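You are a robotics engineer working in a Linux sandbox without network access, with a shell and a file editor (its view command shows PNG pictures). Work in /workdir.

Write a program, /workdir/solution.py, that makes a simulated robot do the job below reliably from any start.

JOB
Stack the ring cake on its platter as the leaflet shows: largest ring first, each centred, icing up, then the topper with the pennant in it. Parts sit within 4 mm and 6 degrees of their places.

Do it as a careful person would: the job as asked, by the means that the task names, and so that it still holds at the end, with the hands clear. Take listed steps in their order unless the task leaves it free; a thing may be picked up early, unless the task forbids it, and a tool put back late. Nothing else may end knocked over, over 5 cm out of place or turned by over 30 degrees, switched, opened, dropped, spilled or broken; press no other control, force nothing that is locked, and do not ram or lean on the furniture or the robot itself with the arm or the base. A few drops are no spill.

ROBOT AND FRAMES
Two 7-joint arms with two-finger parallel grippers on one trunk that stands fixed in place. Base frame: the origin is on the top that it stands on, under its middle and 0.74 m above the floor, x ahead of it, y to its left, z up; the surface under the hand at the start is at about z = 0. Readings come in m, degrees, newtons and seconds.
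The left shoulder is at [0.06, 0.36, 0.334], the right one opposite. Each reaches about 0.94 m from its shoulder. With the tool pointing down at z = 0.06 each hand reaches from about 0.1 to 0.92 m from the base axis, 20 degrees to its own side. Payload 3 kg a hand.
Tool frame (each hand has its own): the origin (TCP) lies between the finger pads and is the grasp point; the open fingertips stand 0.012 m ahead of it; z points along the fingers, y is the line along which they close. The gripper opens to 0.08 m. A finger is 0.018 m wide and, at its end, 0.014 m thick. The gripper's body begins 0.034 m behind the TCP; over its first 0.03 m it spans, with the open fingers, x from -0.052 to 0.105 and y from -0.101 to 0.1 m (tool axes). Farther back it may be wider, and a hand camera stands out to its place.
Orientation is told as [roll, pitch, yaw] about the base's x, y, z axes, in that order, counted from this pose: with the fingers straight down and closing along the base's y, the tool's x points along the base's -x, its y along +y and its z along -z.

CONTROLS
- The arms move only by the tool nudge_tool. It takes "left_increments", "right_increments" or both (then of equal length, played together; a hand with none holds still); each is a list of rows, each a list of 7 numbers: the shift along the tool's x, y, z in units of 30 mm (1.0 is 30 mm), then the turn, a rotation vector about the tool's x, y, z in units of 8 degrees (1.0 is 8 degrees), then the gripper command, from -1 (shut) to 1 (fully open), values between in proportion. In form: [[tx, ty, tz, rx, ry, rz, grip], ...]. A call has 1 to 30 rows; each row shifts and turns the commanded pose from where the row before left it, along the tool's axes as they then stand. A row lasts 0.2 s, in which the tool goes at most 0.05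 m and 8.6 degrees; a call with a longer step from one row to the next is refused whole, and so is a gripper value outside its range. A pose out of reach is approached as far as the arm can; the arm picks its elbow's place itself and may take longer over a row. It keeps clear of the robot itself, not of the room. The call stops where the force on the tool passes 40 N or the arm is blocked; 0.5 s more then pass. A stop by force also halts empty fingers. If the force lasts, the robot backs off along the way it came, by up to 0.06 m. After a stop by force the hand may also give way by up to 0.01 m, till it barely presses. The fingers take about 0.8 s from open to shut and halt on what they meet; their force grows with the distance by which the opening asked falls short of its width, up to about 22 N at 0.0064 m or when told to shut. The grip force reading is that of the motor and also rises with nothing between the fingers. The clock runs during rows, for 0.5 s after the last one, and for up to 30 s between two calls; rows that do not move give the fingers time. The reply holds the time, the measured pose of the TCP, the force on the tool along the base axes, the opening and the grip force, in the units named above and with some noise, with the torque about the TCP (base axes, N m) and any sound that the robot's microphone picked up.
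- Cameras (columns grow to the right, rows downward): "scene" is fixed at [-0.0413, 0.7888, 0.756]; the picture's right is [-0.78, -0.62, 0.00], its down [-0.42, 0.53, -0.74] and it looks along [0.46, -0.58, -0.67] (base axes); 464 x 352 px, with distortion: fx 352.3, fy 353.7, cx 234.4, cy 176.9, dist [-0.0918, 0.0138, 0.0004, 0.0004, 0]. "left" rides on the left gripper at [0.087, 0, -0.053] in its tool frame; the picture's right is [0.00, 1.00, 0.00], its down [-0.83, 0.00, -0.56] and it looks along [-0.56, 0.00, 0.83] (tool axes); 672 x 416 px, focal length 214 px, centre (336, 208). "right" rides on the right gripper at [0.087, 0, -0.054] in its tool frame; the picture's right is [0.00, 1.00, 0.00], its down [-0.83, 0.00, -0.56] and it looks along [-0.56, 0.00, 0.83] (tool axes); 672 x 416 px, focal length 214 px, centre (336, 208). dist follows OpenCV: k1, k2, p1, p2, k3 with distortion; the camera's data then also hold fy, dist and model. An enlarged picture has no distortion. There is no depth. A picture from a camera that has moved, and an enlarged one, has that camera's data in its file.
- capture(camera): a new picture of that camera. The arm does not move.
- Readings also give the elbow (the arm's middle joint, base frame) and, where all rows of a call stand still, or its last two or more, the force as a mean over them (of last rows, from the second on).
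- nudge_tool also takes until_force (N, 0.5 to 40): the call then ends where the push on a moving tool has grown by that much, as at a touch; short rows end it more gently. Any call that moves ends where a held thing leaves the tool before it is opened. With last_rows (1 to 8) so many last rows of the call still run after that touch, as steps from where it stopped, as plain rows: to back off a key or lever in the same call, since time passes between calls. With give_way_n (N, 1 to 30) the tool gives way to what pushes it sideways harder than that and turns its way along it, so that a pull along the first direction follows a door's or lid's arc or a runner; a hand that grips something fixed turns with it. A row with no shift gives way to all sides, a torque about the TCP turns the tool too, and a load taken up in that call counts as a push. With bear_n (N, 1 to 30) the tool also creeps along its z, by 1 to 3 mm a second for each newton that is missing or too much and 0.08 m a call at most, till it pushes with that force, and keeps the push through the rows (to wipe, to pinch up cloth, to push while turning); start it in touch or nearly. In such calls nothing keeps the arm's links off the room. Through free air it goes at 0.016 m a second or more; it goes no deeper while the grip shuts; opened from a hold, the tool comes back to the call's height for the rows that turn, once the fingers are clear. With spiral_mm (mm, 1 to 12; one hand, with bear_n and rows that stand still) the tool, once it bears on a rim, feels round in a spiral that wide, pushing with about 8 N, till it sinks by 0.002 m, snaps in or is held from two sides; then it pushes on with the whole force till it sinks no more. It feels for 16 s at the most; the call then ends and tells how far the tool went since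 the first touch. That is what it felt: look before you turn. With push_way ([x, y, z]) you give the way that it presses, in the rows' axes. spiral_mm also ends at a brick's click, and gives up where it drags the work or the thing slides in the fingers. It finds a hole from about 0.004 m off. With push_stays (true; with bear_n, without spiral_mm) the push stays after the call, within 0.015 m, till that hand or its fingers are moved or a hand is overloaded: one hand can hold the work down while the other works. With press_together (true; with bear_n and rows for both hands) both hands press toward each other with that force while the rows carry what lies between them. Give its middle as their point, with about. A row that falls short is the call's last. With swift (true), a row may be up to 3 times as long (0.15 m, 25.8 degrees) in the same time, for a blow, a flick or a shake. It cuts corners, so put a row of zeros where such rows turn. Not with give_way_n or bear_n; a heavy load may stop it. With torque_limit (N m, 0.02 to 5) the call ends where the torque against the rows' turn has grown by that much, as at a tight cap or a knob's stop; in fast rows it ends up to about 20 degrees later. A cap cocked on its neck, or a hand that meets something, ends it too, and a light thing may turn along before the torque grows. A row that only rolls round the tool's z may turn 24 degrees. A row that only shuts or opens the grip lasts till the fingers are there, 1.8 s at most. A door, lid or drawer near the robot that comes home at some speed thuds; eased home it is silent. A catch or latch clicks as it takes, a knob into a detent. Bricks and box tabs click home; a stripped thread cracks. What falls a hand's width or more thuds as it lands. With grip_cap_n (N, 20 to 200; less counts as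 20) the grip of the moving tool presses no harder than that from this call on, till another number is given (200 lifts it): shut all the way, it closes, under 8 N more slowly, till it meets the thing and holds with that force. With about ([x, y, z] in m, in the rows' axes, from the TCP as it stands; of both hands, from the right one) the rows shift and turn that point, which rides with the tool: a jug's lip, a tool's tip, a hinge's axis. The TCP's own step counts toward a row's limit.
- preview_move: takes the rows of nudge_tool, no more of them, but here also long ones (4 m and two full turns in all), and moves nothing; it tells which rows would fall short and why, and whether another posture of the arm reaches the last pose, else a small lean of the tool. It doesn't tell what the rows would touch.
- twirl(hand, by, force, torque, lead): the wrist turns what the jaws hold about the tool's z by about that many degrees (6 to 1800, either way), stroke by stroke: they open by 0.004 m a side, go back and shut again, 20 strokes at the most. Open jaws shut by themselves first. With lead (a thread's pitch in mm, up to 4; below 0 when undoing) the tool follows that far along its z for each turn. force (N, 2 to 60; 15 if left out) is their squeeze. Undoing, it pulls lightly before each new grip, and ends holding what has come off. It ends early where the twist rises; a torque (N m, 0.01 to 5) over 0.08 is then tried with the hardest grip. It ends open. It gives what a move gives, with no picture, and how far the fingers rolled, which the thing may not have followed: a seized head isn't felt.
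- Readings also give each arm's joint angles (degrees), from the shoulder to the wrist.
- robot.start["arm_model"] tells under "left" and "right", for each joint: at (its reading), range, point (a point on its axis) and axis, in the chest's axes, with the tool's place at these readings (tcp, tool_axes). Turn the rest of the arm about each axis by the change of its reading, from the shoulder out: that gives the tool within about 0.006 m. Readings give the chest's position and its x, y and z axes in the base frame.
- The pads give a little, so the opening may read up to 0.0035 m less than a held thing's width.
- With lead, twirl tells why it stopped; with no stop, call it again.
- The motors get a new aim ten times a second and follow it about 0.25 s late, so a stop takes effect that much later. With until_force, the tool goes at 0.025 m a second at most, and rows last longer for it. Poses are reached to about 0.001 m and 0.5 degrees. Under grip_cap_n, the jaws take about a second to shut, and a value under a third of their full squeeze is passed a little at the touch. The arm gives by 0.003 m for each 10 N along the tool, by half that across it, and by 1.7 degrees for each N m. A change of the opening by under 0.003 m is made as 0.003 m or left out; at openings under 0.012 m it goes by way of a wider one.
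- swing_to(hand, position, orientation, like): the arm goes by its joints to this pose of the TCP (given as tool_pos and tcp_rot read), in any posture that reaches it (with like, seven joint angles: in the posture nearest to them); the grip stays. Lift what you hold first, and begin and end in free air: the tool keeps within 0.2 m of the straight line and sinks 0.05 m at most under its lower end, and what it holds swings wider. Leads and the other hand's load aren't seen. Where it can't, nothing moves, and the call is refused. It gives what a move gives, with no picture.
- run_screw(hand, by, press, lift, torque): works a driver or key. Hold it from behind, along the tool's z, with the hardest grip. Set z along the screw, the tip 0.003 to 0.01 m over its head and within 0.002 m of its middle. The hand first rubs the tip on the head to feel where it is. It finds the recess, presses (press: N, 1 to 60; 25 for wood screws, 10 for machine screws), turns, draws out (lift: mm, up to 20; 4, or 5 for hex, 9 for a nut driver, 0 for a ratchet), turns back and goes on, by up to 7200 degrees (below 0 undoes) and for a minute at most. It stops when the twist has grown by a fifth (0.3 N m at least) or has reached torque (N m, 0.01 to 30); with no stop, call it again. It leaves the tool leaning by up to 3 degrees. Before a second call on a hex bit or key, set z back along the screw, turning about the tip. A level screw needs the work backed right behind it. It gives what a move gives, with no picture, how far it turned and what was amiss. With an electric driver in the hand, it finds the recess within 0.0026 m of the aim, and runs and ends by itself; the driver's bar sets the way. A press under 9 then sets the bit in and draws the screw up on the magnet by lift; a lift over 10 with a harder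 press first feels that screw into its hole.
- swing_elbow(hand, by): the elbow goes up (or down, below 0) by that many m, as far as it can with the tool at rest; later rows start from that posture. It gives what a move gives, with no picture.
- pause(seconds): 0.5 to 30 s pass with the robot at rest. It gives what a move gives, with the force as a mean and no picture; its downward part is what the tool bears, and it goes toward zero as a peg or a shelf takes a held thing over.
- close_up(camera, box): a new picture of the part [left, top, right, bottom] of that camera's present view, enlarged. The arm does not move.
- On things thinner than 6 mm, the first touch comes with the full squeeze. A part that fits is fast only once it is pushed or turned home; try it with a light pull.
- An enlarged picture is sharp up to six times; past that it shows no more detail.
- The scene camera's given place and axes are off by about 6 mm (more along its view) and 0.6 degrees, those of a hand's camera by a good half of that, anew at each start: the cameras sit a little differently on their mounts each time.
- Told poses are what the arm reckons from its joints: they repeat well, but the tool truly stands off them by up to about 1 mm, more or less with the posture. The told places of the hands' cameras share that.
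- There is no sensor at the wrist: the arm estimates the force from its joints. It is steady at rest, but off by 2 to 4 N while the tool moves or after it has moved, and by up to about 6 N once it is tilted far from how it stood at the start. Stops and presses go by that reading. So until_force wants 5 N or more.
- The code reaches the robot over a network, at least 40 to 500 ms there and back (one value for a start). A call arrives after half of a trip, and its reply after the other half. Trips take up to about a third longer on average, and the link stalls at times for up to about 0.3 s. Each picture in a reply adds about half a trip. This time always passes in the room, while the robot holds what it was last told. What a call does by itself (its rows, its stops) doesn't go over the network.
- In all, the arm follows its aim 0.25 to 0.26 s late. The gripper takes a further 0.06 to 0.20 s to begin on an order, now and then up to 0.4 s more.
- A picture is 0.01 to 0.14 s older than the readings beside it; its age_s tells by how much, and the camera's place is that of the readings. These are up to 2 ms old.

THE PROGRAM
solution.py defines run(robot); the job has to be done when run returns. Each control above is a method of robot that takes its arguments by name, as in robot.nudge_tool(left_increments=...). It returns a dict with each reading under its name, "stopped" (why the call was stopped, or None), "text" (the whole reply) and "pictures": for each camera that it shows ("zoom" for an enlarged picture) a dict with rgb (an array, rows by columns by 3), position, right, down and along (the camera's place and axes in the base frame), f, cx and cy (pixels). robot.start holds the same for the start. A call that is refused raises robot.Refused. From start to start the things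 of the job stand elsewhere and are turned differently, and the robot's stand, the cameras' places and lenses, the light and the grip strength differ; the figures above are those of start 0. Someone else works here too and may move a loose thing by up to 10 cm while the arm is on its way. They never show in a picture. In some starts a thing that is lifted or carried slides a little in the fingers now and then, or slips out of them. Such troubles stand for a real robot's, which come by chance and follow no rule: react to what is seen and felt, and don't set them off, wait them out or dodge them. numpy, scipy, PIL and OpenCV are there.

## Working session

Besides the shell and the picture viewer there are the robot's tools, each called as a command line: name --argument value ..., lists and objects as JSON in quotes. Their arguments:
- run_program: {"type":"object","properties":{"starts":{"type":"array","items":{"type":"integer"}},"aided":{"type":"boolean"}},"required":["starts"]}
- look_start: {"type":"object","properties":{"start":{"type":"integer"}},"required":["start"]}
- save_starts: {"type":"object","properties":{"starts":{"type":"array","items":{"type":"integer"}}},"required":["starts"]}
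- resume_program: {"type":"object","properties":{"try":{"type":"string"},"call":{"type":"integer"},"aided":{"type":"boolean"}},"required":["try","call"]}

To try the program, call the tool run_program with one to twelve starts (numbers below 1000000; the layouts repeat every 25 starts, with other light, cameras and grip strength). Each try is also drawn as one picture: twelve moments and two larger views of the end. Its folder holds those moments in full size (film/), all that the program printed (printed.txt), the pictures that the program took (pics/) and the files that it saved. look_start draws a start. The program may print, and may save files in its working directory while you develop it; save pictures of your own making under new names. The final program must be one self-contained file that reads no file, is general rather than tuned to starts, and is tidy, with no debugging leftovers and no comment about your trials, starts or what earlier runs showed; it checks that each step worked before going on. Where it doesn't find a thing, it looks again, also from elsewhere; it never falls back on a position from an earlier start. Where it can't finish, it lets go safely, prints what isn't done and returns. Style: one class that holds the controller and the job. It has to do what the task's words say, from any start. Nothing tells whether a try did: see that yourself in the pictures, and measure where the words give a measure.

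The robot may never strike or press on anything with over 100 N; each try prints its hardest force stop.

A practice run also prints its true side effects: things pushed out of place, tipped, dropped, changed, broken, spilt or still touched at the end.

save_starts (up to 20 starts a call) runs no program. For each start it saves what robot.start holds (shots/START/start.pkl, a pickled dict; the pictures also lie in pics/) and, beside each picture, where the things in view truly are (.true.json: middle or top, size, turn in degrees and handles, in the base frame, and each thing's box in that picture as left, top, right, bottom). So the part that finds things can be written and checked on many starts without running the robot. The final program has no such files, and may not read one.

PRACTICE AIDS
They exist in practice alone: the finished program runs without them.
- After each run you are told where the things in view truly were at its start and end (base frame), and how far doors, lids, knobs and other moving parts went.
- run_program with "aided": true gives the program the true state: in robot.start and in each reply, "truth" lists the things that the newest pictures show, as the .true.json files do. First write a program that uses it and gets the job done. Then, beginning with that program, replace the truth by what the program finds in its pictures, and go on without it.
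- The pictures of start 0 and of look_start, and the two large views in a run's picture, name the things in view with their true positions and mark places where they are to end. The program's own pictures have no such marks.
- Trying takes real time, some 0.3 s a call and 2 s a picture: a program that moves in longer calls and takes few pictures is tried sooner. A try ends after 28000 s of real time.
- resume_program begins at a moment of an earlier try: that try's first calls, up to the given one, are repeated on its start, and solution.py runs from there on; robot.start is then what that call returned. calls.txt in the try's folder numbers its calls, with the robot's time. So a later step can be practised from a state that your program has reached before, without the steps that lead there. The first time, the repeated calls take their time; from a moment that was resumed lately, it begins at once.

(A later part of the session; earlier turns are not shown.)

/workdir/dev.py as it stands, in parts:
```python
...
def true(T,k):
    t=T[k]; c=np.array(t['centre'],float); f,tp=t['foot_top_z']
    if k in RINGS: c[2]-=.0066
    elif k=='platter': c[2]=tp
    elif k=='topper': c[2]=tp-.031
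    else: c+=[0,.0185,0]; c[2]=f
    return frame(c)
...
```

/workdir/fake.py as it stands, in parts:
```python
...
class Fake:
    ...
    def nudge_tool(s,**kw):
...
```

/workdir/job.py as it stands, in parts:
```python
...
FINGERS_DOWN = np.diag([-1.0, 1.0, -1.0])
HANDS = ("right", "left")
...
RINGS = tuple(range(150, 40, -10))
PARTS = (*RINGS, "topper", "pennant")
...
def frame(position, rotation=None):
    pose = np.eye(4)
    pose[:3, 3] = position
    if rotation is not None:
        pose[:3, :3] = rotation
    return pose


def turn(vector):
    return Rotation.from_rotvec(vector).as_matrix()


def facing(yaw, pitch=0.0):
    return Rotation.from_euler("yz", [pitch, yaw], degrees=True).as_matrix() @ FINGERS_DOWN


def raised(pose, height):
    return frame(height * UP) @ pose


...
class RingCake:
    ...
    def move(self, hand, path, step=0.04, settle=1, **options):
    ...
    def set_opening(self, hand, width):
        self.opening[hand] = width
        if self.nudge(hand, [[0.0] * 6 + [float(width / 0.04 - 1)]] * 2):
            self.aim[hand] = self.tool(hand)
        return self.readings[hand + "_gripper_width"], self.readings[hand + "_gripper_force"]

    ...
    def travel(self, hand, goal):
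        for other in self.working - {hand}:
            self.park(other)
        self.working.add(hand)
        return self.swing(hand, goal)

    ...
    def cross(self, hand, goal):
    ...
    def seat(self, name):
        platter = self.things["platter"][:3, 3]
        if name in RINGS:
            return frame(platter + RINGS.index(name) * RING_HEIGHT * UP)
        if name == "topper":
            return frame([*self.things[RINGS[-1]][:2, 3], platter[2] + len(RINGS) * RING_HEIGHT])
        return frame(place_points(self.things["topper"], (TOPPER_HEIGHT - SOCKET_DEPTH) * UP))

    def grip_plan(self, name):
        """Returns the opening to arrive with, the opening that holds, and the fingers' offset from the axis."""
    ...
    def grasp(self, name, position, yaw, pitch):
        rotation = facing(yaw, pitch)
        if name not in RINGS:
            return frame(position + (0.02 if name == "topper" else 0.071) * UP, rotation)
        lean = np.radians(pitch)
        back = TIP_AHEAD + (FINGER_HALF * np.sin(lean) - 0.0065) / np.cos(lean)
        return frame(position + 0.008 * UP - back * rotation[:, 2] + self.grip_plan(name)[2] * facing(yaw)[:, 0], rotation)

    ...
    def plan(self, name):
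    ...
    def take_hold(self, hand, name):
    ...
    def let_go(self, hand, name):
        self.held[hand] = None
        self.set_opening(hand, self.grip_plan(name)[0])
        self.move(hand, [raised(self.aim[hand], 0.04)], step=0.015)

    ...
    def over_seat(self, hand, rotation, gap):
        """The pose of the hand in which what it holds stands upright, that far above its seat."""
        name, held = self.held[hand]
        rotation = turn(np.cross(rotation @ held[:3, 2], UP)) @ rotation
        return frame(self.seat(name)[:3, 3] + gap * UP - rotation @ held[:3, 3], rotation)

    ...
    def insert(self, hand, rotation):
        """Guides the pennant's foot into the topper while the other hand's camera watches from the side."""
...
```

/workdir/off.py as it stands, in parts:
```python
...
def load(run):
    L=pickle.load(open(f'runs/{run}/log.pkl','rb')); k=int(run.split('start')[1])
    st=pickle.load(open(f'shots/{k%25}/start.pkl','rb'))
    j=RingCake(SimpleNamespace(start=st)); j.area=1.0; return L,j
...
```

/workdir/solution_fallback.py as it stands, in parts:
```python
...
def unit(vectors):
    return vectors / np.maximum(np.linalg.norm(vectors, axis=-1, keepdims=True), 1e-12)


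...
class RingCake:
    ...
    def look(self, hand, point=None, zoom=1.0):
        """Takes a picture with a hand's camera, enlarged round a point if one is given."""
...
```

resume_program --try "017_start12" --call 257 --aided true

```text
start 12: the program ran to its end; ended at 357 s after 6 calls; force stops 0; side effects: none; picture: runs/018_start12/film.png
truly, at the start (base frame, m): almond cake ring middle [0.44, -0.205, 0.012], turned -90.0 degrees; almond cake ring middle [0.445, -0.025, 0.012], turned -90.0 degrees; almond cake ring middle [0.45, 0.495, 0.012], turned -90.0 degrees; almond cake ring middle [0.285, 0.055, 0.012], turned -90.0 degrees; almond cake ring middle [0.31, 0.435, 0.012], turned -90.0 degrees; almond cake ring middle [0.295, -0.09, 0.012], turned -90.0 degrees; almond cake ring middle [0.29, -0.225, 0.012], turned -90.0 degrees; almond cake ring middle [0.47, 0.12, 0.012], turned -90.0 degrees; almond cake ring middle [0.465, 0.36, 0.012], turned -90.0 degrees; almond cake ring middle [0.311, 0.574, 0.012], turned 35.0 degrees; almond cake ring middle [0.44, -0.205, 0.012], turned -90.0 degrees; striped cake topper middle [0.485, 0.275, 0.029], turned -90.0 degrees; cake pennant middle [0.485, 0.19, 0.046], turned -90.0 degrees; ring cake leaflet middle [0.63, 0.145, 0.133], turned -90.0 degrees; pastry board middle [0.36, 0.145, 0.013], turned -90.0 degrees; cake platter middle [0.3, 0.25, 0.015], turned -90.0 degrees
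truly, at the end (base frame, m): almond cake ring middle [0.314, 0.263, 0.032], turned 10.0 degrees; almond cake ring middle [0.317, 0.265, 0.045], turned -59.0 degrees; almond cake ring middle [0.32, 0.266, 0.058], turned -139.0 degrees; almond cake ring middle [0.321, 0.269, 0.071], turned -80.0 degrees; almond cake ring middle [0.387, 0.32, 0.06], turned -43.0 degrees; almond cake ring middle [0.437, 0.358, 0.012], turned -48.0 degrees; almond cake ring middle [0.481, 0.398, 0.021], turned -93.0 degrees; almond cake ring middle [0.556, 0.473, 0.009], turned -21.0 degrees; almond cake ring middle [0.703, 0.596, 0.007], turned 131.0 degrees; almond cake ring middle [0.44, -0.205, 0.012], turned -90.0 degrees; striped cake topper middle [0.485, 0.275, 0.029], turned -90.0 degrees; cake pennant middle [0.485, 0.19, 0.046], turned -90.0 degrees; cake platter middle [0.3, 0.25, 0.015], turned -90.0 degrees; pastry board middle [0.36, 0.145, 0.013], turned -90.0 degrees; ring cake leaflet middle [0.63, 0.145, 0.133], turned -90.0 degrees
start 351.1 [0.3014, 0.2484, 0.1586] 0.056 2.6 [-1.5, -0.1, 2.9] None [(60, [0.3, 0.25, 0.148], [0.06, 0.06, 0.013], 0), (70, [0.3, 0.249, 0.135], [0.07, 0.07, 0.013], 0)]
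0.055 352.1 [0.3016, 0.2484, 0.1587] 0.0551 0.0 [-0.9, -2.1, -0.1] thud [(60, [0.068, 0.221, 0.007], [0.06, 0.06, 0.013], 0), (70, [0.7, 0.598, 0.007], [0.07, 0.07, 0.013], 2)]
0.0581 353.1 [0.3015, 0.2484, 0.1587] 0.058 0.1 [-0.8, -2.1, -0.3] None [(60, [0.068, 0.221, 0.007], [0.06, 0.06, 0.013], 0), (70, [0.703, 0.596, 0.007], [0.07, 0.07, 0.013], 0)]
0.0612 354.0 [0.3015, 0.2484, 0.1587] 0.0609 0.0 [-0.9, -2.0, 0.0] None [(60, [0.068, 0.221, 0.007], [0.06, 0.06, 0.013], 0), (70, [0.703, 0.596, 0.007], [0.07, 0.07, 0.013], 0)]
0.0643 355.0 [0.3015, 0.2484, 0.1586] 0.0641 0.0 [-0.9, -2.0, -0.1] None [(60, [0.068, 0.221, 0.007], [0.06, 0.06, 0.013], 0), (70, [0.703, 0.596, 0.007], [0.07, 0.07, 0.013], 0)]
0.0674 356.0 [0.3015, 0.2484, 0.1586] 0.067 0.2 [-1.2, -1.9, -0.2] None [(60, [0.068, 0.221, 0.007], [0.06, 0.06, 0.013], 0), (70, [0.703, 0.596, 0.007], [0.07, 0.07, 0.013], 0)]
0.078 357.2 [0.3015, 0.2484, 0.1585] 0.078 0.1 [-0.9, -2.2, -0.4] None [(60, [0.068, 0.221, 0.007], [0.06, 0.06, 0.013], 0), (70, [0.703, 0.596, 0.007], [0.07, 0.07, 0.013], 0)]
```

```bash
cd /workdir; cat > solution.py <<'E'
import sys; sys.path.insert(0,'/workdir')
import numpy as np
def show(r,tag):
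    T={int(round(max(t['size'])*100)*10):t for t in r.get('truth',[]) if t['name'].endswith('ring')}
    print(tag,r['time'],r['left_tool_pos'],r['left_gripper_width'],r['left_gripper_force'],r['left_wrist_force'],r.get('heard'),[(k,T[k]['centre'],T[k]['tilt']) for k in (60,70) if k in T])
    return r.get('heard')
def run(robot):
    show(robot.start,'start'); g=.055/.04-1; p=np.radians(18)
    for i in range(3): show(robot.nudge_tool(left_increments=[[0.]*6+[g]]*2),'still')
    d=.001/.03
    for i in range(6):
        if show(robot.nudge_tool(left_increments=[[d*np.sin(p)*-1,0,d*np.cos(p),0,0,0,g],[0.]*6+[g]]),i): break
    for i in range(2): show(robot.nudge_tool(left_increments=[[0.]*6+[g]]*2),'still')
E
python3 -c "
from job import *
print(facing(-40,18).T@[0,0,-1])"
```

```text
[-0.30901699  0.          0.95105652]
```

resume_program --try "017_start12" --call 256 --aided true

```text
start 12: the program ran to its end; ended at 361 s after 11 calls; force stops 0; side effects: cake ring is still touched; picture: runs/019_start12/film.png
truly, at the start (base frame, m): almond cake ring middle [0.44, -0.205, 0.012], turned -90.0 degrees; almond cake ring middle [0.445, -0.025, 0.012], turned -90.0 degrees; almond cake ring middle [0.45, 0.495, 0.012], turned -90.0 degrees; almond cake ring middle [0.285, 0.055, 0.012], turned -90.0 degrees; almond cake ring middle [0.31, 0.435, 0.012], turned -90.0 degrees; almond cake ring middle [0.295, -0.09, 0.012], turned -90.0 degrees; almond cake ring middle [0.29, -0.225, 0.012], turned -90.0 degrees; almond cake ring middle [0.47, 0.12, 0.012], turned -90.0 degrees; almond cake ring middle [0.465, 0.36, 0.012], turned -90.0 degrees; almond cake ring middle [0.311, 0.574, 0.012], turned 35.0 degrees; almond cake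 ring middle [0.44, -0.205, 0.012], turned -90.0 degrees; striped cake topper middle [0.485, 0.275, 0.029], turned -90.0 degrees; cake pennant middle [0.485, 0.19, 0.046], turned -90.0 degrees; ring cake leaflet middle [0.63, 0.145, 0.133], turned -90.0 degrees; pastry board middle [0.36, 0.145, 0.013], turned -90.0 degrees; cake platter middle [0.3, 0.25, 0.015], turned -90.0 degrees
truly, at the end (base frame, m): almond cake ring middle [0.3, 0.251, 0.032], turned 10.0 degrees; almond cake ring middle [0.299, 0.251, 0.045], turned -60.0 degrees; almond cake ring middle [0.3, 0.249, 0.058], turned -140.0 degrees; almond cake ring middle [0.299, 0.251, 0.071], turned -80.0 degrees; almond cake ring middle [0.3, 0.249, 0.084], turned -129.0 degrees; almond cake ring middle [0.299, 0.251, 0.097], turned -70.0 degrees; almond cake ring middle [0.3, 0.25, 0.11], turned -110.0 degrees; almond cake ring middle [0.3, 0.252, 0.122], turned -70.0 degrees; almond cake ring middle [0.3, 0.249, 0.135], turned -110.0 degrees; almond cake ring middle [0.3, 0.25, 0.148], turned -25.0 degrees; almond cake ring middle [0.44, -0.205, 0.012], turned -90.0 degrees; striped cake topper middle [0.485, 0.275, 0.029], turned -90.0 degrees; cake pennant middle [0.485, 0.19, 0.046], turned -90.0 degrees; cake platter middle [0.3, 0.25, 0.015], turned -90.0 degrees; pastry board middle [0.36, 0.145, 0.013], turned -90.0 degrees; ring cake leaflet middle [0.63, 0.145, 0.133], turned -90.0 degrees
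start 349.7 [0.3015, 0.2485, 0.1628] 0.0563 2.8 [-1.4, -1.0, 1.4] None [(60, [0.3, 0.25, 0.152], 1), (70, [0.3, 0.249, 0.136], 0)]
still 350.7 [0.3014, 0.2485, 0.1629] 0.0563 2.4 [-1.3, -0.8, 1.3] None [(60, [0.3, 0.25, 0.152], 1), (70, [0.3, 0.249, 0.136], 0)]
still 351.7 [0.3014, 0.2485, 0.1629] 0.0563 2.5 [-1.3, -0.9, 1.5] None [(60, [0.3, 0.25, 0.152], 1), (70, [0.3, 0.249, 0.136], 0)]
still 352.7 [0.3014, 0.2485, 0.1629] 0.0563 3.1 [-1.4, -1.0, 1.3] None [(60, [0.3, 0.25, 0.152], 1), (70, [0.3, 0.249, 0.136], 0)]
0 353.7 [0.3014, 0.2486, 0.1617] 0.0563 2.9 [-0.8, -0.9, 1.2] None [(60, [0.3, 0.25, 0.15], 1), (70, [0.3, 0.249, 0.136], 0)]
1 354.6 [0.3013, 0.2486, 0.1607] 0.0563 2.2 [-0.7, -0.9, 1.5] None [(60, [0.3, 0.25, 0.149], 1), (70, [0.3, 0.249, 0.136], 0)]
2 355.6 [0.3013, 0.2483, 0.1596] 0.056 2.0 [-0.8, -0.9, 1.6] None [(60, [0.3, 0.25, 0.149], 0), (70, [0.3, 0.249, 0.136], 0)]
3 356.6 [0.3014, 0.2485, 0.1591] 0.0563 2.9 [-0.8, -0.9, 3.4] None [(60, [0.3, 0.25, 0.148], 0), (70, [0.3, 0.249, 0.135], 0)]
4 357.6 [0.3014, 0.2483, 0.1581] 0.0563 2.2 [-1.0, -1.0, 3.4] None [(60, [0.3, 0.25, 0.148], 0), (70, [0.3, 0.249, 0.135], 0)]
5 358.6 [0.3015, 0.2483, 0.1572] 0.0563 2.5 [-1.2, -1.3, 3.9] None [(60, [0.3, 0.25, 0.148], 0), (70, [0.3, 0.249, 0.135], 0)]
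still 359.6 [0.3015, 0.2483, 0.1572] 0.0565 3.6 [-1.2, -1.3, 3.2] None [(60, [0.3, 0.25, 0.148], 0), (70, [0.3, 0.249, 0.135], 0)]
still 360.6 [0.3015, 0.2483, 0.1572] 0.0565 3.3 [-1.0, -1.3, 3.0] None [(60, [0.3, 0.25, 0.148], 0), (70, [0.3, 0.249, 0.135], 0)]
```

```bash
cd /workdir; grep MOVED runs/017_start12/out.txt | head -3 | cut -c1-140;  grep MOVED runs/017_start9/out.txt | head -4 | cut -c1-140; cat > solution.py <<'E'
import sys; sys.path.insert(0,'/workdir')
import numpy as np
def show(r,tag):
    T={int(round(max(t['size'])*100)*10):t for t in r.get('truth',[]) if t['name'].endswith('ring')}
    print(tag,r['time'],r['left_gripper_width'],r['left_gripper_force'],r['left_wrist_force'],r.get('heard'),[(k,T[k]['centre'],T[k]['tilt']) for k in (60,70) if k in T])
    return r.get('heard')
def run(robot):
    show(robot.start,'start')
    for w in (.055,.055,.0581,.0612,.0643,.078):
        show(robot.nudge_tool(left_increments=[[0.]*6+[w/.04-1]]*2),w)
E
```

```text
   MOVED 150 [0.3, 0.251, 0.032] [0.314, 0.263, 0.032] tilt 0 nudge_tool 352.8 L [0.3015, 0.2483, 0.1588] R [0.1897, -0.7097, 0.354]
   MOVED 140 [0.299, 0.251, 0.045] [0.317, 0.265, 0.045] tilt 0 nudge_tool 352.8 L [0.3015, 0.2483, 0.1588] R [0.1897, -0.7097, 0.354]
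   MOVED 130 [0.3, 0.249, 0.057] [0.32, 0.266, 0.058] tilt 0 nudge_tool 352.8 L [0.3015, 0.2483, 0.1588] R [0.1897, -0.7097, 0.354]
   MOVED 70 [0.3, 0.199, 0.136] [0.31, 0.19, 0.136] tilt 0 nudge_tool 347.8 L [0.3018, 0.1976, 0.159] R [0.1897, -0.7098, 0.3544]
```

resume_program --try "017_start9" --call 255 --aided true

```text
start 9: the program ran to its end; ended at 352 s after 6 calls; force stops 0; side effects: none; picture: runs/020_start9/film.png
truly, at the start (base frame, m): almond cake ring middle [0.44, -0.255, 0.012], turned -90.0 degrees; almond cake ring middle [0.445, -0.075, 0.012], turned -90.0 degrees; almond cake ring middle [0.51, 0.436, 0.012], turned 178.0 degrees; almond cake ring middle [0.285, 0.005, 0.012], turned -90.0 degrees; almond cake ring middle [0.31, 0.385, 0.012], turned -90.0 degrees; almond cake ring middle [0.295, -0.14, 0.012], turned -90.0 degrees; almond cake ring middle [0.29, -0.275, 0.012], turned -90.0 degrees; almond cake ring middle [0.47, 0.07, 0.012], turned -90.0 degrees; almond cake ring middle [0.465, 0.31, 0.012], turned -90.0 degrees; almond cake ring middle [0.33, 0.498, 0.012], turned -90.0 degrees; almond cake ring middle [0.44, -0.255, 0.012], turned -90.0 degrees; striped cake topper middle [0.485, 0.225, 0.029], turned -90.0 degrees; cake pennant middle [0.485, 0.14, 0.046], turned -90.0 degrees; ring cake leaflet middle [0.63, 0.095, 0.133], turned -90.0 degrees; cake platter middle [0.3, 0.2, 0.015], turned -90.0 degrees; pastry board middle [0.36, 0.095, 0.013], turned -90.0 degrees
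truly, at the end (base frame, m): almond cake ring middle [0.3, 0.2, 0.032], turned -30.0 degrees; almond cake ring middle [0.3, 0.201, 0.045], turned -60.0 degrees; almond cake ring middle [0.3, 0.2, 0.058], turned 128.0 degrees; almond cake ring middle [0.3, 0.201, 0.071], turned -80.0 degrees; almond cake ring middle [0.302, 0.199, 0.084], turned -130.0 degrees; almond cake ring middle [0.298, 0.201, 0.097], turned -70.0 degrees; almond cake ring middle [0.3, 0.201, 0.123], turned -70.0 degrees; almond cake ring middle [0.3, 0.199, 0.136], turned -120.0 degrees; almond cake ring middle [0.44, -0.255, 0.012], turned -90.0 degrees; striped cake topper middle [0.485, 0.225, 0.029], turned -90.0 degrees; cake pennant middle [0.485, 0.14, 0.046], turned -90.0 degrees; cake platter middle [0.3, 0.2, 0.015], turned -90.0 degrees; pastry board middle [0.36, 0.095, 0.013], turned -90.0 degrees; ring cake leaflet middle [0.63, 0.095, 0.133], turned -90.0 degrees
start 346.4 0.0552 1.3 [0.2, 0.7, -1.2] None [(60, [0.301, 0.198, 0.15], 1), (70, [0.3, 0.199, 0.136], 0)]
0.055 347.4 0.0552 1.0 [0.6, 0.5, -1.2] None [(60, [0.301, 0.198, 0.15], 1), (70, [0.3, 0.199, 0.136], 0)]
0.055 348.4 0.0552 1.5 [0.4, 0.6, -1.4] None [(60, [0.301, 0.198, 0.15], 1), (70, [0.3, 0.199, 0.136], 0)]
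0.0581 349.3 0.0584 0.2 [0.4, 0.7, -0.9] None [(60, [0.301, 0.198, 0.149], 0), (70, [0.3, 0.199, 0.136], 0)]
0.0612 350.3 0.0616 0.0 [0.4, 0.6, -1.4] None [(60, [0.301, 0.198, 0.149], 0), (70, [0.3, 0.199, 0.136], 0)]
0.0643 351.2 0.0644 0.2 [0.5, 0.2, -1.1] None [(60, [0.301, 0.198, 0.149], 0), (70, [0.3, 0.199, 0.136], 0)]
0.078 352.4 0.0784 0.0 [0.4, 0.4, -1.0] None [(60, [0.301, 0.198, 0.149], 0), (70, [0.3, 0.199, 0.136], 0)]
```

```bash
cd /workdir; ls runs | tr '\n' ' '; echo; for f in runs/0*/out.txt; do grep -H MOVED $f | awk -F'[][]' '{split($2,a,","); if (a[3]+0>0.03 && $1 !~ /topper|pennant/) print}' | head -2 | cut -c1-130; done | head -30
```

```text
003_start0 004_start0 005_start0 006_start0 007_start0 007_start1 007_start2 008_start0 008_start1 008_start2 009_start0 009_start1 009_start2 009_start3 009_start4 009_start5 009_start6 009_start7 009_start8 009_start9 010_start0 010_start5 011_start0 011_start1 011_start10 011_start3 011_start5 011_start6 011_start7 011_start8 012_start0 012_start3 012_start5 013_start1 013_start5 014_start0 015_start0 015_start3 015_start5 015_start8 016_start1 016_start2 016_start4 016_start7 017_start10 017_start11 017_start12 017_start13 017_start14 017_start6 017_start7 017_start9 018_start12 019_start12 020_start9 
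runs/011_start6/out.txt:   MOVED trug [0.36, -0.377, 0.035] [0.359, -0.382, 0.035] tilt 0 nudge_tool 110.7 L [0.3598, 0.6199, 0.37
runs/015_start0/out.txt:   MOVED 110 [0.3, 0.251, 0.084] [0.302, 0.244, 0.084] tilt 0 swing_to 269.2 L [0.3599, 0.6198, 0.374] R [
runs/015_start0/out.txt:   MOVED 100 [0.3, 0.25, 0.097] [0.31, 0.224, 0.097] tilt 0 swing_to 269.2 L [0.3599, 0.6198, 0.374] R [0.
runs/016_start7/out.txt:   MOVED 70 [0.3, 0.251, 0.135] [0.304, 0.255, 0.135] tilt 0 nudge_tool 414.6 L [0.3023, 0.2479, 0.1554] R
runs/016_start7/out.txt:   MOVED 60 [0.299, 0.251, 0.148] [0.296, 0.256, 0.148] tilt 0 nudge_tool 524.6 L [0.1902, 0.7099, 0.3541]
runs/017_start12/out.txt:   MOVED 150 [0.3, 0.251, 0.032] [0.314, 0.263, 0.032] tilt 0 nudge_tool 352.8 L [0.3015, 0.2483, 0.1588]
runs/017_start12/out.txt:   MOVED 140 [0.299, 0.251, 0.045] [0.317, 0.265, 0.045] tilt 0 nudge_tool 352.8 L [0.3015, 0.2483, 0.158
runs/017_start9/out.txt:   MOVED 70 [0.3, 0.199, 0.136] [0.31, 0.19, 0.136] tilt 0 nudge_tool 347.8 L [0.3018, 0.1976, 0.159] R [0
```

```bash
cd /workdir; cat > exp.py <<'E'
import sys,time; sys.path.insert(0,'/workdir')
from job import *
def run(robot,N=400,seed=1,h='left'):
    out=open('exp.txt','w',buffering=1); rng=np.random.default_rng(seed); r=robot.start; T={}
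    def upd(r):
        T.update({int(round(max(t['size'])*100)*10):t for t in r.get('truth',[]) if t['name'].endswith('ring') and t['size'][2]<.03})
    tool=lambda r:frame(r[h+'_tool_pos'],Rotation.from_euler('xyz',r[h+'_tcp_rot'],degrees=True).as_matrix()@FINGERS_DOWN)
    upd(r); aim=tool(r); rel=np.array(T[60]['centre'])-aim[:3,3]; z0=.1577; yaw=-40; G=lambda w:w/.04-1
    r=robot.nudge_tool(left_increments=[[0.]*6+[G(.0581)],[0.]*6+[G(.07)]]); upd(r); yaw=-40; stats={}
    for n in range(N):
        mode='ABCD'[rng.integers(4)]; gap={'A':rng.uniform(.0003,.0012),'B':rng.uniform(.002,.003),'C':rng.uniform(.0003,.0012),'D':rng.uniform(-.0006,0)}[mode]
        c60,c70=np.array(T[60]['centre']),np.array(T[70]['centre'])
        g0=frame([*(c60-rel)[:2],z0],facing(yaw,10)); y2=yaw+rng.choice([-7,-5,-3,3,5,7]); y2=y2 if -60<y2<-20 else 2*yaw-y2; yaw=y2
        tilt=np.r_[rng.normal(0,.012,2),0]
        g1=frame([*(c70-rel)[:2]+rng.normal(0,.0005,2),z0+gap],turn(tilt)@facing(yaw,10))
        steps=[(g0,.07),(g0,.07),(g0,.055),(raised(g0,.004),.055),(raised(g1,.004),.055),(raised(g1,.002),.055),(g1,.055),(g1,.055)]+([(g1,.0581),(g1,.0581)] if mode in'CD' else [])+[(g1,.07)]
        rows=[];last=aim
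        for p,w in steps:
            d=np.linalg.inv(last)@p; rows.append([*map(float,d[:3,3]/.03),*map(float,np.degrees(Rotation.from_matrix(d[:3,:3]).as_rotvec())/8),G(w)]); last=p
        for _ in range(3):
            try: r=robot.nudge_tool(left_increments=rows); break
            except robot.Refused as e: print('REF',e,file=out); return
        aim=g1
        if r['stopped']:
            r2=robot.nudge_tool(left_increments=[[0.]*6+[G(.07)]]*2); aim=tool(r2); st=r['stopped'][:30]; r=r2
        else: st=''
        upd(r); d=(np.array(T[70]['centre'])-c70)*1000; e=(np.array(T[60]['centre'])-T[70]['centre'])*1000
        big=np.abs(d).max()>2.5 or np.abs(e[:2]).max()>4.5; s=stats.setdefault(mode,[0,0]); s[0]+=1; s[1]+=big
        print(n,mode,'gap %.1f tilt %.1f'%(gap*1000,np.degrees(np.linalg.norm(tilt))),d.round(),e.round(),T[60]['yaw'],T[70]['yaw'],r['time'],st,'***'*big,file=out)
        if big: print(n,mode,gap,np.degrees(tilt),d.round(),e.round(),T[60]['yaw'],T[70]['yaw'])
        if abs(T[70]['centre'][2]-.136)>.003 or abs(e[2]-13)>3 or np.hypot(*(np.array(T[70]['centre'])-T[80]['centre'])[:2])>.02: break
    print(n,stats)
E
cat > solution.py <<'E'
import sys; sys.path.insert(0,'/workdir')
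from exp import run
E
```

```text
(no output)
```

resume_program --try "017_start9" --call 255 --aided true

```text
start 9: the program crashed; ended at 351 s after 3 calls; force stops 0; side effects: none; picture: runs/021_start9/film.png
truly, at the start (base frame, m): almond cake ring middle [0.44, -0.255, 0.012], turned -90.0 degrees; almond cake ring middle [0.445, -0.075, 0.012], turned -90.0 degrees; almond cake ring middle [0.51, 0.436, 0.012], turned 178.0 degrees; almond cake ring middle [0.285, 0.005, 0.012], turned -90.0 degrees; almond cake ring middle [0.31, 0.385, 0.012], turned -90.0 degrees; almond cake ring middle [0.295, -0.14, 0.012], turned -90.0 degrees; almond cake ring middle [0.29, -0.275, 0.012], turned -90.0 degrees; almond cake ring middle [0.47, 0.07, 0.012], turned -90.0 degrees; almond cake ring middle [0.465, 0.31, 0.012], turned -90.0 degrees; almond cake ring middle [0.33, 0.498, 0.012], turned -90.0 degrees; almond cake ring middle [0.44, -0.255, 0.012], turned -90.0 degrees; striped cake topper middle [0.485, 0.225, 0.029], turned -90.0 degrees; cake pennant middle [0.485, 0.14, 0.046], turned -90.0 degrees; ring cake leaflet middle [0.63, 0.095, 0.133], turned -90.0 degrees; cake platter middle [0.3, 0.2, 0.015], turned -90.0 degrees; pastry board middle [0.36, 0.095, 0.013], turned -90.0 degrees
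truly, at the end (base frame, m): almond cake ring middle [0.3, 0.2, 0.032], turned -30.0 degrees; almond cake ring middle [0.3, 0.201, 0.045], turned -60.0 degrees; almond cake ring middle [0.3, 0.2, 0.058], turned 128.0 degrees; almond cake ring middle [0.3, 0.201, 0.071], turned -80.0 degrees; almond cake ring middle [0.302, 0.199, 0.084], turned -130.0 degrees; almond cake ring middle [0.298, 0.201, 0.097], turned -70.0 degrees; almond cake ring middle [0.299, 0.201, 0.11], turned -60.0 degrees; almond cake ring middle [0.3, 0.201, 0.123], turned -70.0 degrees; almond cake ring middle [0.3, 0.199, 0.136], turned -119.0 degrees; almond cake ring middle [0.3, 0.2, 0.149], turned -142.0 degrees; almond cake ring middle [0.44, -0.255, 0.012], turned -90.0 degrees; striped cake topper middle [0.485, 0.225, 0.029], turned -90.0 degrees; cake pennant middle [0.485, 0.14, 0.046], turned -90.0 degrees; cake platter middle [0.3, 0.2, 0.015], turned -90.0 degrees; pastry board middle [0.36, 0.095, 0.013], turned -90.0 degrees; ring cake leaflet middle [0.63, 0.095, 0.133], turned -90.0 degrees
Traceback (most recent call last):
  File "/workdir/exp.py", line 29, in run
    print(n,mode,'gap %.1f tilt %.1f'%(gap*1000,np.degrees(np.linalg.norm(tilt))),d.round(),e.round(),T[60]['yaw'],T[70]['yaw'],r['time'],st,'***'*big,file=out)
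                                                                                                                                             ~~~~~^~~~
TypeError: can't multiply sequence by non-int of type 'numpy.bool'
```

```bash
cd /workdir; sed -i "s/big=np.abs(d).max()>2.5 or np.abs(e\[:2\]).max()>4.5;/big=int(np.abs(d).max()>2.5 or np.abs(e[:2]).max()>4.5);/" exp.py; grep -c "big=int" exp.py
```

```text
1
```

resume_program --try "017_start9" --call 255 --aided true

```text
start 9: the program ran to its end; ended at 351 s after 3 calls; force stops 0; side effects: none; picture: runs/022_start9/film.png
truly, at the start (base frame, m): almond cake ring middle [0.44, -0.255, 0.012], turned -90.0 degrees; almond cake ring middle [0.445, -0.075, 0.012], turned -90.0 degrees; almond cake ring middle [0.51, 0.436, 0.012], turned 178.0 degrees; almond cake ring middle [0.285, 0.005, 0.012], turned -90.0 degrees; almond cake ring middle [0.31, 0.385, 0.012], turned -90.0 degrees; almond cake ring middle [0.295, -0.14, 0.012], turned -90.0 degrees; almond cake ring middle [0.29, -0.275, 0.012], turned -90.0 degrees; almond cake ring middle [0.47, 0.07, 0.012], turned -90.0 degrees; almond cake ring middle [0.465, 0.31, 0.012], turned -90.0 degrees; almond cake ring middle [0.33, 0.498, 0.012], turned -90.0 degrees; almond cake ring middle [0.44, -0.255, 0.012], turned -90.0 degrees; striped cake topper middle [0.485, 0.225, 0.029], turned -90.0 degrees; cake pennant middle [0.485, 0.14, 0.046], turned -90.0 degrees; ring cake leaflet middle [0.63, 0.095, 0.133], turned -90.0 degrees; cake platter middle [0.3, 0.2, 0.015], turned -90.0 degrees; pastry board middle [0.36, 0.095, 0.013], turned -90.0 degrees
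truly, at the end (base frame, m): almond cake ring middle [0.3, 0.2, 0.032], turned -30.0 degrees; almond cake ring middle [0.3, 0.201, 0.045], turned -60.0 degrees; almond cake ring middle [0.3, 0.2, 0.058], turned 128.0 degrees; almond cake ring middle [0.3, 0.201, 0.071], turned -80.0 degrees; almond cake ring middle [0.302, 0.199, 0.084], turned -130.0 degrees; almond cake ring middle [0.298, 0.201, 0.097], turned -70.0 degrees; almond cake ring middle [0.299, 0.201, 0.11], turned -60.0 degrees; almond cake ring middle [0.3, 0.201, 0.123], turned -70.0 degrees; almond cake ring middle [0.307, 0.204, 0.136], turned -109.0 degrees; almond cake ring middle [0.373, 0.127, 0.025], turned -32.0 degrees; almond cake ring middle [0.44, -0.255, 0.012], turned -90.0 degrees; striped cake topper middle [0.485, 0.225, 0.029], turned -90.0 degrees; cake pennant middle [0.485, 0.14, 0.046], turned -90.0 degrees; cake platter middle [0.3, 0.2, 0.015], turned -90.0 degrees; pastry board middle [0.36, 0.095, 0.013], turned -90.0 degrees; ring cake leaflet middle [0.63, 0.095, 0.133], turned -90.0 degrees
0 B 0.002144159612719634 [ 0.30690455 -0.36918185  0.        ] [3. 9. 0.] [  66.  -77. -111.] -32.0 -109.0
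0 {'B': [1, 1]}
```

```bash
cd /workdir; cat runs/022_start9/exp.txt; cat > exp.py <<'E'
import sys,time,pickle; sys.path.insert(0,'/workdir')
from job import *
from dev import true
class S:
    def __init__(s,robot): s.r=robot; s.Refused=robot.Refused; s.T={}; s.phase=''; s.ev=[]; s.upd(robot.start); s.free=None; s.n=0
    def upd(s,r):
        for t in r.get('truth',[]):
            k=t['name'].split()[-1]
            if k=='ring':
                if t['size'][2]>.02: continue
                k=int(round(max(t['size'])*100)*10)
            if k in s.T and k!=getattr(s,'free',0):
                d=np.subtract(t['centre'],s.T[k]['centre'])*1000
                if np.abs(d[:2]).max()>(3.5 if k==60 else 2.5): s.ev.append((s.phase,k,d.round().astype(int).tolist()))
            s.T[k]=t
    def __getattr__(s,m):
        if m in('free',): raise AttributeError
        f=getattr(s.r,m)
        def call(**kw): r=f(**kw); s.upd(r); return r
        return call
def setup(robot,k):
    j=RingCake(SimpleNamespace(start=pickle.load(open(f'/workdir/shots/{k}/start.pkl','rb')))); j.robot=s=S(robot); j.readings=robot.start; j.aim={h:j.tool(h) for h in HANDS}; j.working={'left'}
    j.fixtures=np.array([[.535+z/2,.095+y,z,0] for y in np.arange(-0.225,0.23,0.015) for z in np.arange(0,0.27,0.015)]); return j,s
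def run(robot,N=240,seed=2):
    out=open('exp.txt','w',buffering=1); rng=np.random.default_rng(seed); j,s=setup(robot,9); stats={}
    j.opening['left']=.055; j.move('left',[raised(j.aim['left'],-.0006)])
    for w in(.0581,.0612,.078): j.set_opening('left',w)
    j.move('left',[raised(j.aim['left'],.04)])
    def sync(): j.things={k:true(s.T,k) for k in (*PARTS,'platter') if k in s.T}
    def restack():
        for _ in range(6):
            sync(); bad=[k for k in RINGS[:-1] if k in j.things and np.abs((j.things[k]-j.seat(k))[:3,3]).max()>(.006 if k<80 else .009)]
            if not bad: return True
            k=bad[0]
            if k==70 and 60 not in bad[1:] and False: pass
            if s.T[k]['tilt']>10: print('tilted',k,s.T[k]); return False
            j.stack=[r for r in RINGS if r>k]; goal=None
            if k>60 and j.things[60][2,3]>.1: k=60; goal=np.array([.36,.42,.005])
            p=j.plan(k)
            if not p: print('no plan',k,s.T[k]); return False
            h,g,rel=p; s.free=k; j.opening[h]=j.grip_plan(k)[0]; j.travel(h,raised(g,.04)); j.move(h,[g],step=.01); j.take_hold(h,k); j.held[h]=(k,np.linalg.inv(j.tool(h))@j.things[k])
            for _ in range(3): j.move(h,[raised(g,.03)],step=.012)
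            to=j.over_seat(h,rel[:3,:3],.003) if goal is None else frame(goal+[0,0,.002]-facing(0,10)@j.held[h][1][:3,3],facing(0,10))
            any(j.cross(h,raised(to,.02)) for _ in range(4)); any(j.move(h,[to],step=.005) for _ in range(3)); j.let_go(h,k); s.free=None
        return False
    h=None
    for n in range(N):
        s.phase='restack'
        if s.ev or n==0:
            if not restack(): break
            h=None
        s.ev=[]; sync()
        if h is None or n%12==0:
            h,pitch,yaw=[('left',10,-40),('left',18,-40),('right',0,110),('right',0,20)][rng.integers(4)]
            if j.working=={h}: j.move(h,[raised(j.aim[h],.03)])
            j.opening[h]=.078; j.travel(h,raised(j.grasp(60,j.things[60][:3,3],yaw,pitch),.03)); y=yaw
        mode='ABCD'[rng.integers(4)]; gap={'A':rng.uniform(.0003,.0012),'B':rng.uniform(.002,.003),'C':rng.uniform(.0003,.0012),'D':rng.uniform(-.0006,0)}[mode]
        z=.025+9*.013; g0=j.grasp(60,np.r_[j.things[60][:2,3],z],y,pitch); y=yaw+rng.uniform(-6,6); tilt=np.r_[rng.normal(0,.012,2),0]
        c=np.r_[j.things[70][:2,3]+rng.normal(0,.0005,2),z+gap]; g1=frame(c,turn(tilt))@frame(-c)@j.grasp(60,c,y,pitch)
        s.phase='go'; j.move(h,[g0],step=.01)
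        s.phase='close'; j.set_opening(h,.055)
        s.phase='lower'; s.free=60; any(j.move(h,[raised(g0,.005),raised(g1,.004),raised(g1,.002),g1]) for _ in range(3)); s.free=None; f=j.readings[h+'_wrist_force'][2]
        if mode in'CD': s.phase='ease'; j.set_opening(h,.0581)
        s.phase='open'; j.set_opening(h,.078)
        st=stats.setdefault(mode,[0,0]); st[0]+=1; st[1]+=bool(s.ev)
        line=' '.join(map(str,(n,h,pitch,round(y),mode,'gap %.1f'%(gap*1000),np.degrees(tilt[:2]).round(1),f,s.T[60]['yaw'],s.T[70]['yaw'],j.readings['time'],s.ev[:3])))
        print(line,file=out)
        if s.ev: print(line); j.move(h,[raised(j.aim[h],.04)])
    print(n,stats)
E
```

```text
0 B gap 2.1 tilt 0.5 [3. 9. 0.] [  66.  -77. -111.] -32.0 -109.0 350.6 stopped in row 6 (left hand):  ***
```

resume_program --try "017_start9" --call 255 --aided true

```text
start 9: the program ran to its end; ended at 389 s after 31 calls; force stops 0; side effects: none; picture: runs/023_start9/film.png
truly, at the start (base frame, m): almond cake ring middle [0.44, -0.255, 0.012], turned -90.0 degrees; almond cake ring middle [0.445, -0.075, 0.012], turned -90.0 degrees; almond cake ring middle [0.51, 0.436, 0.012], turned 178.0 degrees; almond cake ring middle [0.285, 0.005, 0.012], turned -90.0 degrees; almond cake ring middle [0.31, 0.385, 0.012], turned -90.0 degrees; almond cake ring middle [0.295, -0.14, 0.012], turned -90.0 degrees; almond cake ring middle [0.29, -0.275, 0.012], turned -90.0 degrees; almond cake ring middle [0.47, 0.07, 0.012], turned -90.0 degrees; almond cake ring middle [0.465, 0.31, 0.012], turned -90.0 degrees; almond cake ring middle [0.33, 0.498, 0.012], turned -90.0 degrees; almond cake ring middle [0.44, -0.255, 0.012], turned -90.0 degrees; striped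 cake topper middle [0.485, 0.225, 0.029], turned -90.0 degrees; cake pennant middle [0.485, 0.14, 0.046], turned -90.0 degrees; ring cake leaflet middle [0.63, 0.095, 0.133], turned -90.0 degrees; cake platter middle [0.3, 0.2, 0.015], turned -90.0 degrees; pastry board middle [0.36, 0.095, 0.013], turned -90.0 degrees
truly, at the end (base frame, m): almond cake ring middle [0.3, 0.201, 0.032], turned -30.0 degrees; almond cake ring middle [0.3, 0.202, 0.045], turned -60.0 degrees; almond cake ring middle [0.3, 0.201, 0.058], turned 128.0 degrees; almond cake ring middle [0.3, 0.202, 0.071], turned -80.0 degrees; almond cake ring middle [0.301, 0.2, 0.084], turned -130.0 degrees; almond cake ring middle [0.298, 0.202, 0.097], turned -70.0 degrees; almond cake ring middle [0.299, 0.202, 0.11], turned -60.0 degrees; almond cake ring middle [0.299, 0.203, 0.123], turned -70.0 degrees; almond cake ring middle [0.3, 0.2, 0.136], turned -106.0 degrees; almond cake ring middle [0.258, 0.098, 0.023], turned 54.0 degrees; striped cake topper middle [0.485, 0.225, 0.029], turned -90.0 degrees; cake pennant middle [0.485, 0.14, 0.046], turned -90.0 degrees; cake platter middle [0.3, 0.2, 0.015], turned -90.0 degrees; pastry board middle [0.36, 0.095, 0.013], turned -90.0 degrees; ring cake leaflet middle [0.63, 0.095, 0.133], turned -90.0 degrees
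1 right 0 22 B gap 2.4 [ 0.4 -0.4] 0.5 -97.0 -106.0 373.2 [('close', 70, [0, 19, 0]), ('close', 60, [-11, -7, 9]), ('open', 60, [2, -7, -12])]
tilted 60 {'name': 'almond cake ring', 'centre': [0.258, 0.098, 0.023], 'size': [0.06, 0.06, 0.013], 'yaw': 54.0, 'tilt': 157, 'foot_top_z': [0.002, 0.043]}
2 {'B': [2, 1]}
```

```bash
cd /workdir; cat > exp2.py <<'E'
import sys,time,pickle; sys.path.insert(0,'/workdir')
from exp import *
def run(robot,N=160,seed=3):
    out=open('exp.txt','w',buffering=1); rng=np.random.default_rng(seed); j=RingCake(robot); j.robot=s=S(robot); stats={}
    y0=s.T['board']['centre'][1]; j.fixtures=np.array([[.535+z/2,y0+y,z,0] for y in np.arange(-0.225,0.23,0.015) for z in np.arange(0,0.27,0.015)])
    j.travel('right',frame([.42,-.1,.28],facing(0,22))); j.look('right'); j.travel('left',frame([.42,.34,.28],facing(0,22))); j.look('left')
    def sync(): j.things={k:true(s.T,k) for k in (*PARTS,'platter') if k in s.T}
    flat=lambda k:min(s.T[k]['tilt'],180-s.T[k]['tilt'])<6
    def bring(k,goal):
        sync(); j.seat=lambda n:frame(goal); j.stack=[]
        if not flat(k): return False
        ob=j.obstacles; j.obstacles=lambda *ig:ob(*ig,70); p=j.plan(k); j.obstacles=ob
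        if not p: print('no plan',k,s.T[k]); return False
        h,g,rel=p; s.free=k; j.opening[h]=j.grip_plan(k)[0]; j.travel(h,raised(g,.04)); j.move(h,[g],step=.01); j.take_hold(h,k); j.held[h]=(k,np.linalg.inv(j.tool(h))@j.things[k])
        for _ in range(3): j.move(h,[raised(g,.03)],step=.012)
        to=j.over_seat(h,rel[:3,:3],.003); any(j.cross(h,raised(to,.02)) for _ in range(4)); any(j.move(h,[to],step=.005) for _ in range(3)); j.let_go(h,k); s.free=None; sync(); return True
    home=np.array([.42,y0+.33,.005]); sync(); print({k:s.T[k]['centre'][:2] for k in RINGS})
    # the platter is the test bench
    home=j.things['platter'][:3,3].copy(); h=None
    for n in range(N):
        s.phase='restack'; sync()
        if s.ev or n==0:
            ok=True
            if np.linalg.norm(j.things[70][:3,3]-home)>.035:
                if np.linalg.norm((j.things[70]-j.things[60])[:2,3])<.04: ok=bring(60,home+[-.0,-.0,0]+np.r_[unit(home[:2]-j.things[70][:2,3])*.05,0]*0+[.12,.0,-.02])
                ok=ok and bring(70,home)
            if ok and np.linalg.norm(j.things[60][:3,3]-j.things[70][:3,3]-.013*UP)>.008: ok=bring(60,j.things[70][:3,3]+.013*UP)
            if not ok or np.linalg.norm(j.things[60][:3,3]-j.things[70][:3,3]-.013*UP)>.008: print('stuck',s.T[60],s.T[70]); break
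            h=None
        s.ev=[]; sync()
        if h is None or n%12==0:
            h,pitch,yaw=[('right',0,110),('right',0,20),('right',10,60)][rng.integers(3)]
            if j.working=={h}: j.move(h,[raised(j.aim[h],.03)])
            j.opening[h]=.078; j.travel(h,raised(j.grasp(60,j.things[60][:3,3],yaw,pitch),.03)); y=yaw
        mode='ABCD'[rng.integers(4)]; gap={'A':rng.uniform(.0003,.0012),'B':rng.uniform(.002,.003),'C':rng.uniform(.0003,.0012),'D':rng.uniform(-.0006,0)}[mode]
        tip=rng.choice([0,.003]); z=.025+.013; g0=j.grasp(60,np.r_[j.things[60][:2,3],z+tip],y,pitch); y=yaw+rng.uniform(-6,6); tilt=np.r_[rng.normal(0,.012,2),0]
        c=np.r_[j.things[70][:2,3]+rng.normal(0,.0005,2),z+gap+tip]; g1=frame(c,turn(tilt))@frame(-c)@j.grasp(60,c,y,pitch)
        s.phase='go'; j.move(h,[g0],step=.01)
        s.phase='close'; j.set_opening(h,.055); f=j.readings[h+'_gripper_force']
        if not s.ev:
            s.phase='lower'; s.free=60; any(j.move(h,[raised(g0,.005),raised(g1,.004),raised(g1,.002),g1]) for _ in range(3)); s.free=None
        if mode in'CD': s.phase='ease'; j.set_opening(h,.0581)
        s.phase='open'; j.set_opening(h,.078)
        st=stats.setdefault(mode+str(tip),[0,0]); st[0]+=1; st[1]+=bool(s.ev)
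        line=' '.join(map(str,(n,h,pitch,round(y),mode,'gap %.1f'%(gap*1000),'tip',tip,np.degrees(tilt[:2]).round(1),f,s.T[60]['yaw'],s.T[70]['yaw'],j.readings['time'],s.ev[:3])))
        print(line,file=out)
        if s.ev: print(line); j.move(h,[raised(j.aim[h],.04)])
    print(n,stats)
E
sed -i 's/from exp import/from exp2 import/' solution.py
```

```text
(no output)
```

run_program --starts '[9]' --aided true

```text
start 9: the program ran to its end; ended at 53 s after 37 calls; force stops 0; side effects: none; picture: runs/024_start9/film.png
truly, at the start (base frame, m): almond cake ring middle [0.44, -0.255, 0.012], turned -90.0 degrees; almond cake ring middle [0.445, -0.075, 0.012], turned -90.0 degrees; almond cake ring middle [0.51, 0.436, 0.012], turned 178.0 degrees; almond cake ring middle [0.285, 0.005, 0.012], turned -90.0 degrees; almond cake ring middle [0.31, 0.385, 0.012], turned -90.0 degrees; almond cake ring middle [0.295, -0.14, 0.012], turned -90.0 degrees; almond cake ring middle [0.29, -0.275, 0.012], turned -90.0 degrees; almond cake ring middle [0.47, 0.07, 0.012], turned -90.0 degrees; almond cake ring middle [0.465, 0.31, 0.012], turned -90.0 degrees; almond cake ring middle [0.33, 0.498, 0.012], turned -90.0 degrees; almond cake ring middle [0.44, -0.255, 0.012], turned -90.0 degrees; striped cake topper middle [0.485, 0.225, 0.029], turned -90.0 degrees; cake pennant middle [0.485, 0.14, 0.046], turned -90.0 degrees; ring cake leaflet middle [0.63, 0.095, 0.133], turned -90.0 degrees; cake platter middle [0.3, 0.2, 0.015], turned -90.0 degrees; pastry board middle [0.36, 0.095, 0.013], turned -90.0 degrees
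truly, at the end (base frame, m): almond cake ring middle [0.44, -0.255, 0.012], turned -90.0 degrees; almond cake ring middle [0.445, -0.075, 0.012], turned -90.0 degrees; almond cake ring middle [0.51, 0.436, 0.012], turned 178.0 degrees; almond cake ring middle [0.285, 0.005, 0.012], turned -90.0 degrees; almond cake ring middle [0.31, 0.385, 0.012], turned -90.0 degrees; almond cake ring middle [0.295, -0.14, 0.012], turned -90.0 degrees; almond cake ring middle [0.29, -0.275, 0.012], turned -90.0 degrees; almond cake ring middle [0.47, 0.07, 0.012], turned -90.0 degrees; almond cake ring middle [0.3, 0.2, 0.032], turned -120.0 degrees; almond cake ring middle [0.273, 0.487, 0.012], turned -90.0 degrees; almond cake ring middle [0.44, -0.255, 0.012], turned -90.0 degrees; striped cake topper middle [0.485, 0.225, 0.029], turned -90.0 degrees; cake pennant middle [0.485, 0.14, 0.046], turned -90.0 degrees; cake platter middle [0.3, 0.2, 0.015], turned -90.0 degrees; pastry board middle [0.36, 0.095, 0.013], turned -90.0 degrees; ring cake leaflet middle [0.63, 0.095, 0.133], turned -90.0 degrees
{150: [0.44, -0.255], 140: [0.445, -0.075], 130: [0.51, 0.436], 120: [0.285, 0.005], 110: [0.31, 0.385], 100: [0.295, -0.14], 90: [0.29, -0.275], 80: [0.47, 0.07], 70: [0.465, 0.31], 60: [0.33, 0.498], 50: [0.44, -0.255]}
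stuck {'name': 'almond cake ring', 'centre': [0.273, 0.487, 0.012], 'size': [0.06, 0.06, 0.013], 'yaw': -90.0, 'tilt': 0, 'foot_top_z': [0.005, 0.018]} {'name': 'almond cake ring', 'centre': [0.3, 0.2, 0.032], 'size': [0.07, 0.07, 0.013], 'yaw': -120.0, 'tilt': 0, 'foot_top_z': [0.025, 0.038]}
0 {}
```

```bash
cd /workdir; python3 - <<'E'
s=open('exp2.py').read()
a=s.index("            ok=True\n"); b=s.index("            h=None\n        s.ev=[]")
s=s[:a]+'''            ok=False
            for _ in range(6):
                sync(); d=j.things[60][:3,3]-j.things[70][:3,3]
                if np.linalg.norm(j.things[70][:3,3]-home)>.04:
                    if not (bring(60,home+[.03,.2,-.02]) if np.hypot(*d[:2])<.05 else bring(70,home)): break
                elif np.linalg.norm(d-.013*UP)>.008:
                    if not bring(60,j.things[70][:3,3]+.013*UP): break
                else: ok=True; break
            if not ok: print('stuck',s.T[60],s.T[70]); break
'''+s[b:]
open('exp2.py','w').write(s)
E
```

```text
(no output)
```

run_program --starts '[9]' --aided true

```text
start 9: the program ran to its end; ended at 162 s after 113 calls; force stops 0; side effects: none; picture: runs/025_start9/film.png
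truly, at the start (base frame, m): almond cake ring middle [0.44, -0.255, 0.012], turned -90.0 degrees; almond cake ring middle [0.445, -0.075, 0.012], turned -90.0 degrees; almond cake ring middle [0.51, 0.436, 0.012], turned 178.0 degrees; almond cake ring middle [0.285, 0.005, 0.012], turned -90.0 degrees; almond cake ring middle [0.31, 0.385, 0.012], turned -90.0 degrees; almond cake ring middle [0.295, -0.14, 0.012], turned -90.0 degrees; almond cake ring middle [0.29, -0.275, 0.012], turned -90.0 degrees; almond cake ring middle [0.47, 0.07, 0.012], turned -90.0 degrees; almond cake ring middle [0.465, 0.31, 0.012], turned -90.0 degrees; almond cake ring middle [0.33, 0.498, 0.012], turned -90.0 degrees; almond cake ring middle [0.44, -0.255, 0.012], turned -90.0 degrees; striped cake topper middle [0.485, 0.225, 0.029], turned -90.0 degrees; cake pennant middle [0.485, 0.14, 0.046], turned -90.0 degrees; ring cake leaflet middle [0.63, 0.095, 0.133], turned -90.0 degrees; cake platter middle [0.3, 0.2, 0.015], turned -90.0 degrees; pastry board middle [0.36, 0.095, 0.013], turned -90.0 degrees
truly, at the end (base frame, m): almond cake ring middle [0.44, -0.255, 0.012], turned -90.0 degrees; almond cake ring middle [0.445, -0.075, 0.012], turned -90.0 degrees; almond cake ring middle [0.51, 0.436, 0.012], turned 177.0 degrees; almond cake ring middle [0.285, 0.005, 0.012], turned -90.0 degrees; almond cake ring middle [0.31, 0.385, 0.012], turned -90.0 degrees; almond cake ring middle [0.295, -0.14, 0.012], turned -90.0 degrees; almond cake ring middle [0.47, 0.07, 0.012], turned -90.0 degrees; almond cake ring middle [0.279, 0.154, 0.032], turned -76.0 degrees; almond cake ring middle [0.318, 0.173, 0.041], turned -142.0 degrees; almond cake ring middle [0.44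, -0.255, 0.012], turned -90.0 degrees; striped cake topper middle [0.485, 0.225, 0.029], turned -90.0 degrees; cake pennant middle [0.485, 0.14, 0.046], turned -90.0 degrees; cake platter middle [0.3, 0.2, 0.015], turned -90.0 degrees; pastry board middle [0.36, 0.095, 0.013], turned -90.0 degrees; ring cake leaflet middle [0.63, 0.095, 0.133], turned -90.0 degrees
{150: [0.44, -0.255], 140: [0.445, -0.075], 130: [0.51, 0.436], 120: [0.285, 0.005], 110: [0.31, 0.385], 100: [0.295, -0.14], 90: [0.29, -0.275], 80: [0.47, 0.07], 70: [0.465, 0.31], 60: [0.33, 0.498], 50: [0.44, -0.255]}
2 right 10 60 D gap -0.1 tip 0.003 [-0.2 -0.2] 3.1 -149.0 -119.0 82.2 [('open', 70, [4, -4, 0]), ('open', 60, [5, 1, 0])]
4 right 0 15 A gap 1.0 tip 0.003 [0.5 0.1] 1.3 -144.0 -85.0 99.1 [('close', 70, [3, -20, 0])]
10 right 0 115 A gap 0.8 tip 0.003 [0.2 1.8] 3.5 -142.0 -76.0 161.2 [('open', 70, [-31, -16, 0]), ('open', 60, [7, 3, -3])]
stuck {'name': 'almond cake ring', 'centre': [0.318, 0.173, 0.041], 'size': [0.06, 0.06, 0.013], 'yaw': -142.0, 'tilt': 20, 'foot_top_z': [0.023, 0.059]} {'name': 'almond cake ring', 'centre': [0.279, 0.154, 0.032], 'size': [0.07, 0.07, 0.013], 'yaw': -76.0, 'tilt': 0, 'foot_top_z': [0.025, 0.038]}
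11 {'A0.0': [1, 0], 'B0.003': [2, 0], 'D0.003': [2, 1], 'C0.003': [1, 0], 'A0.003': [4, 2], 'C0.0': [1, 0]}
```

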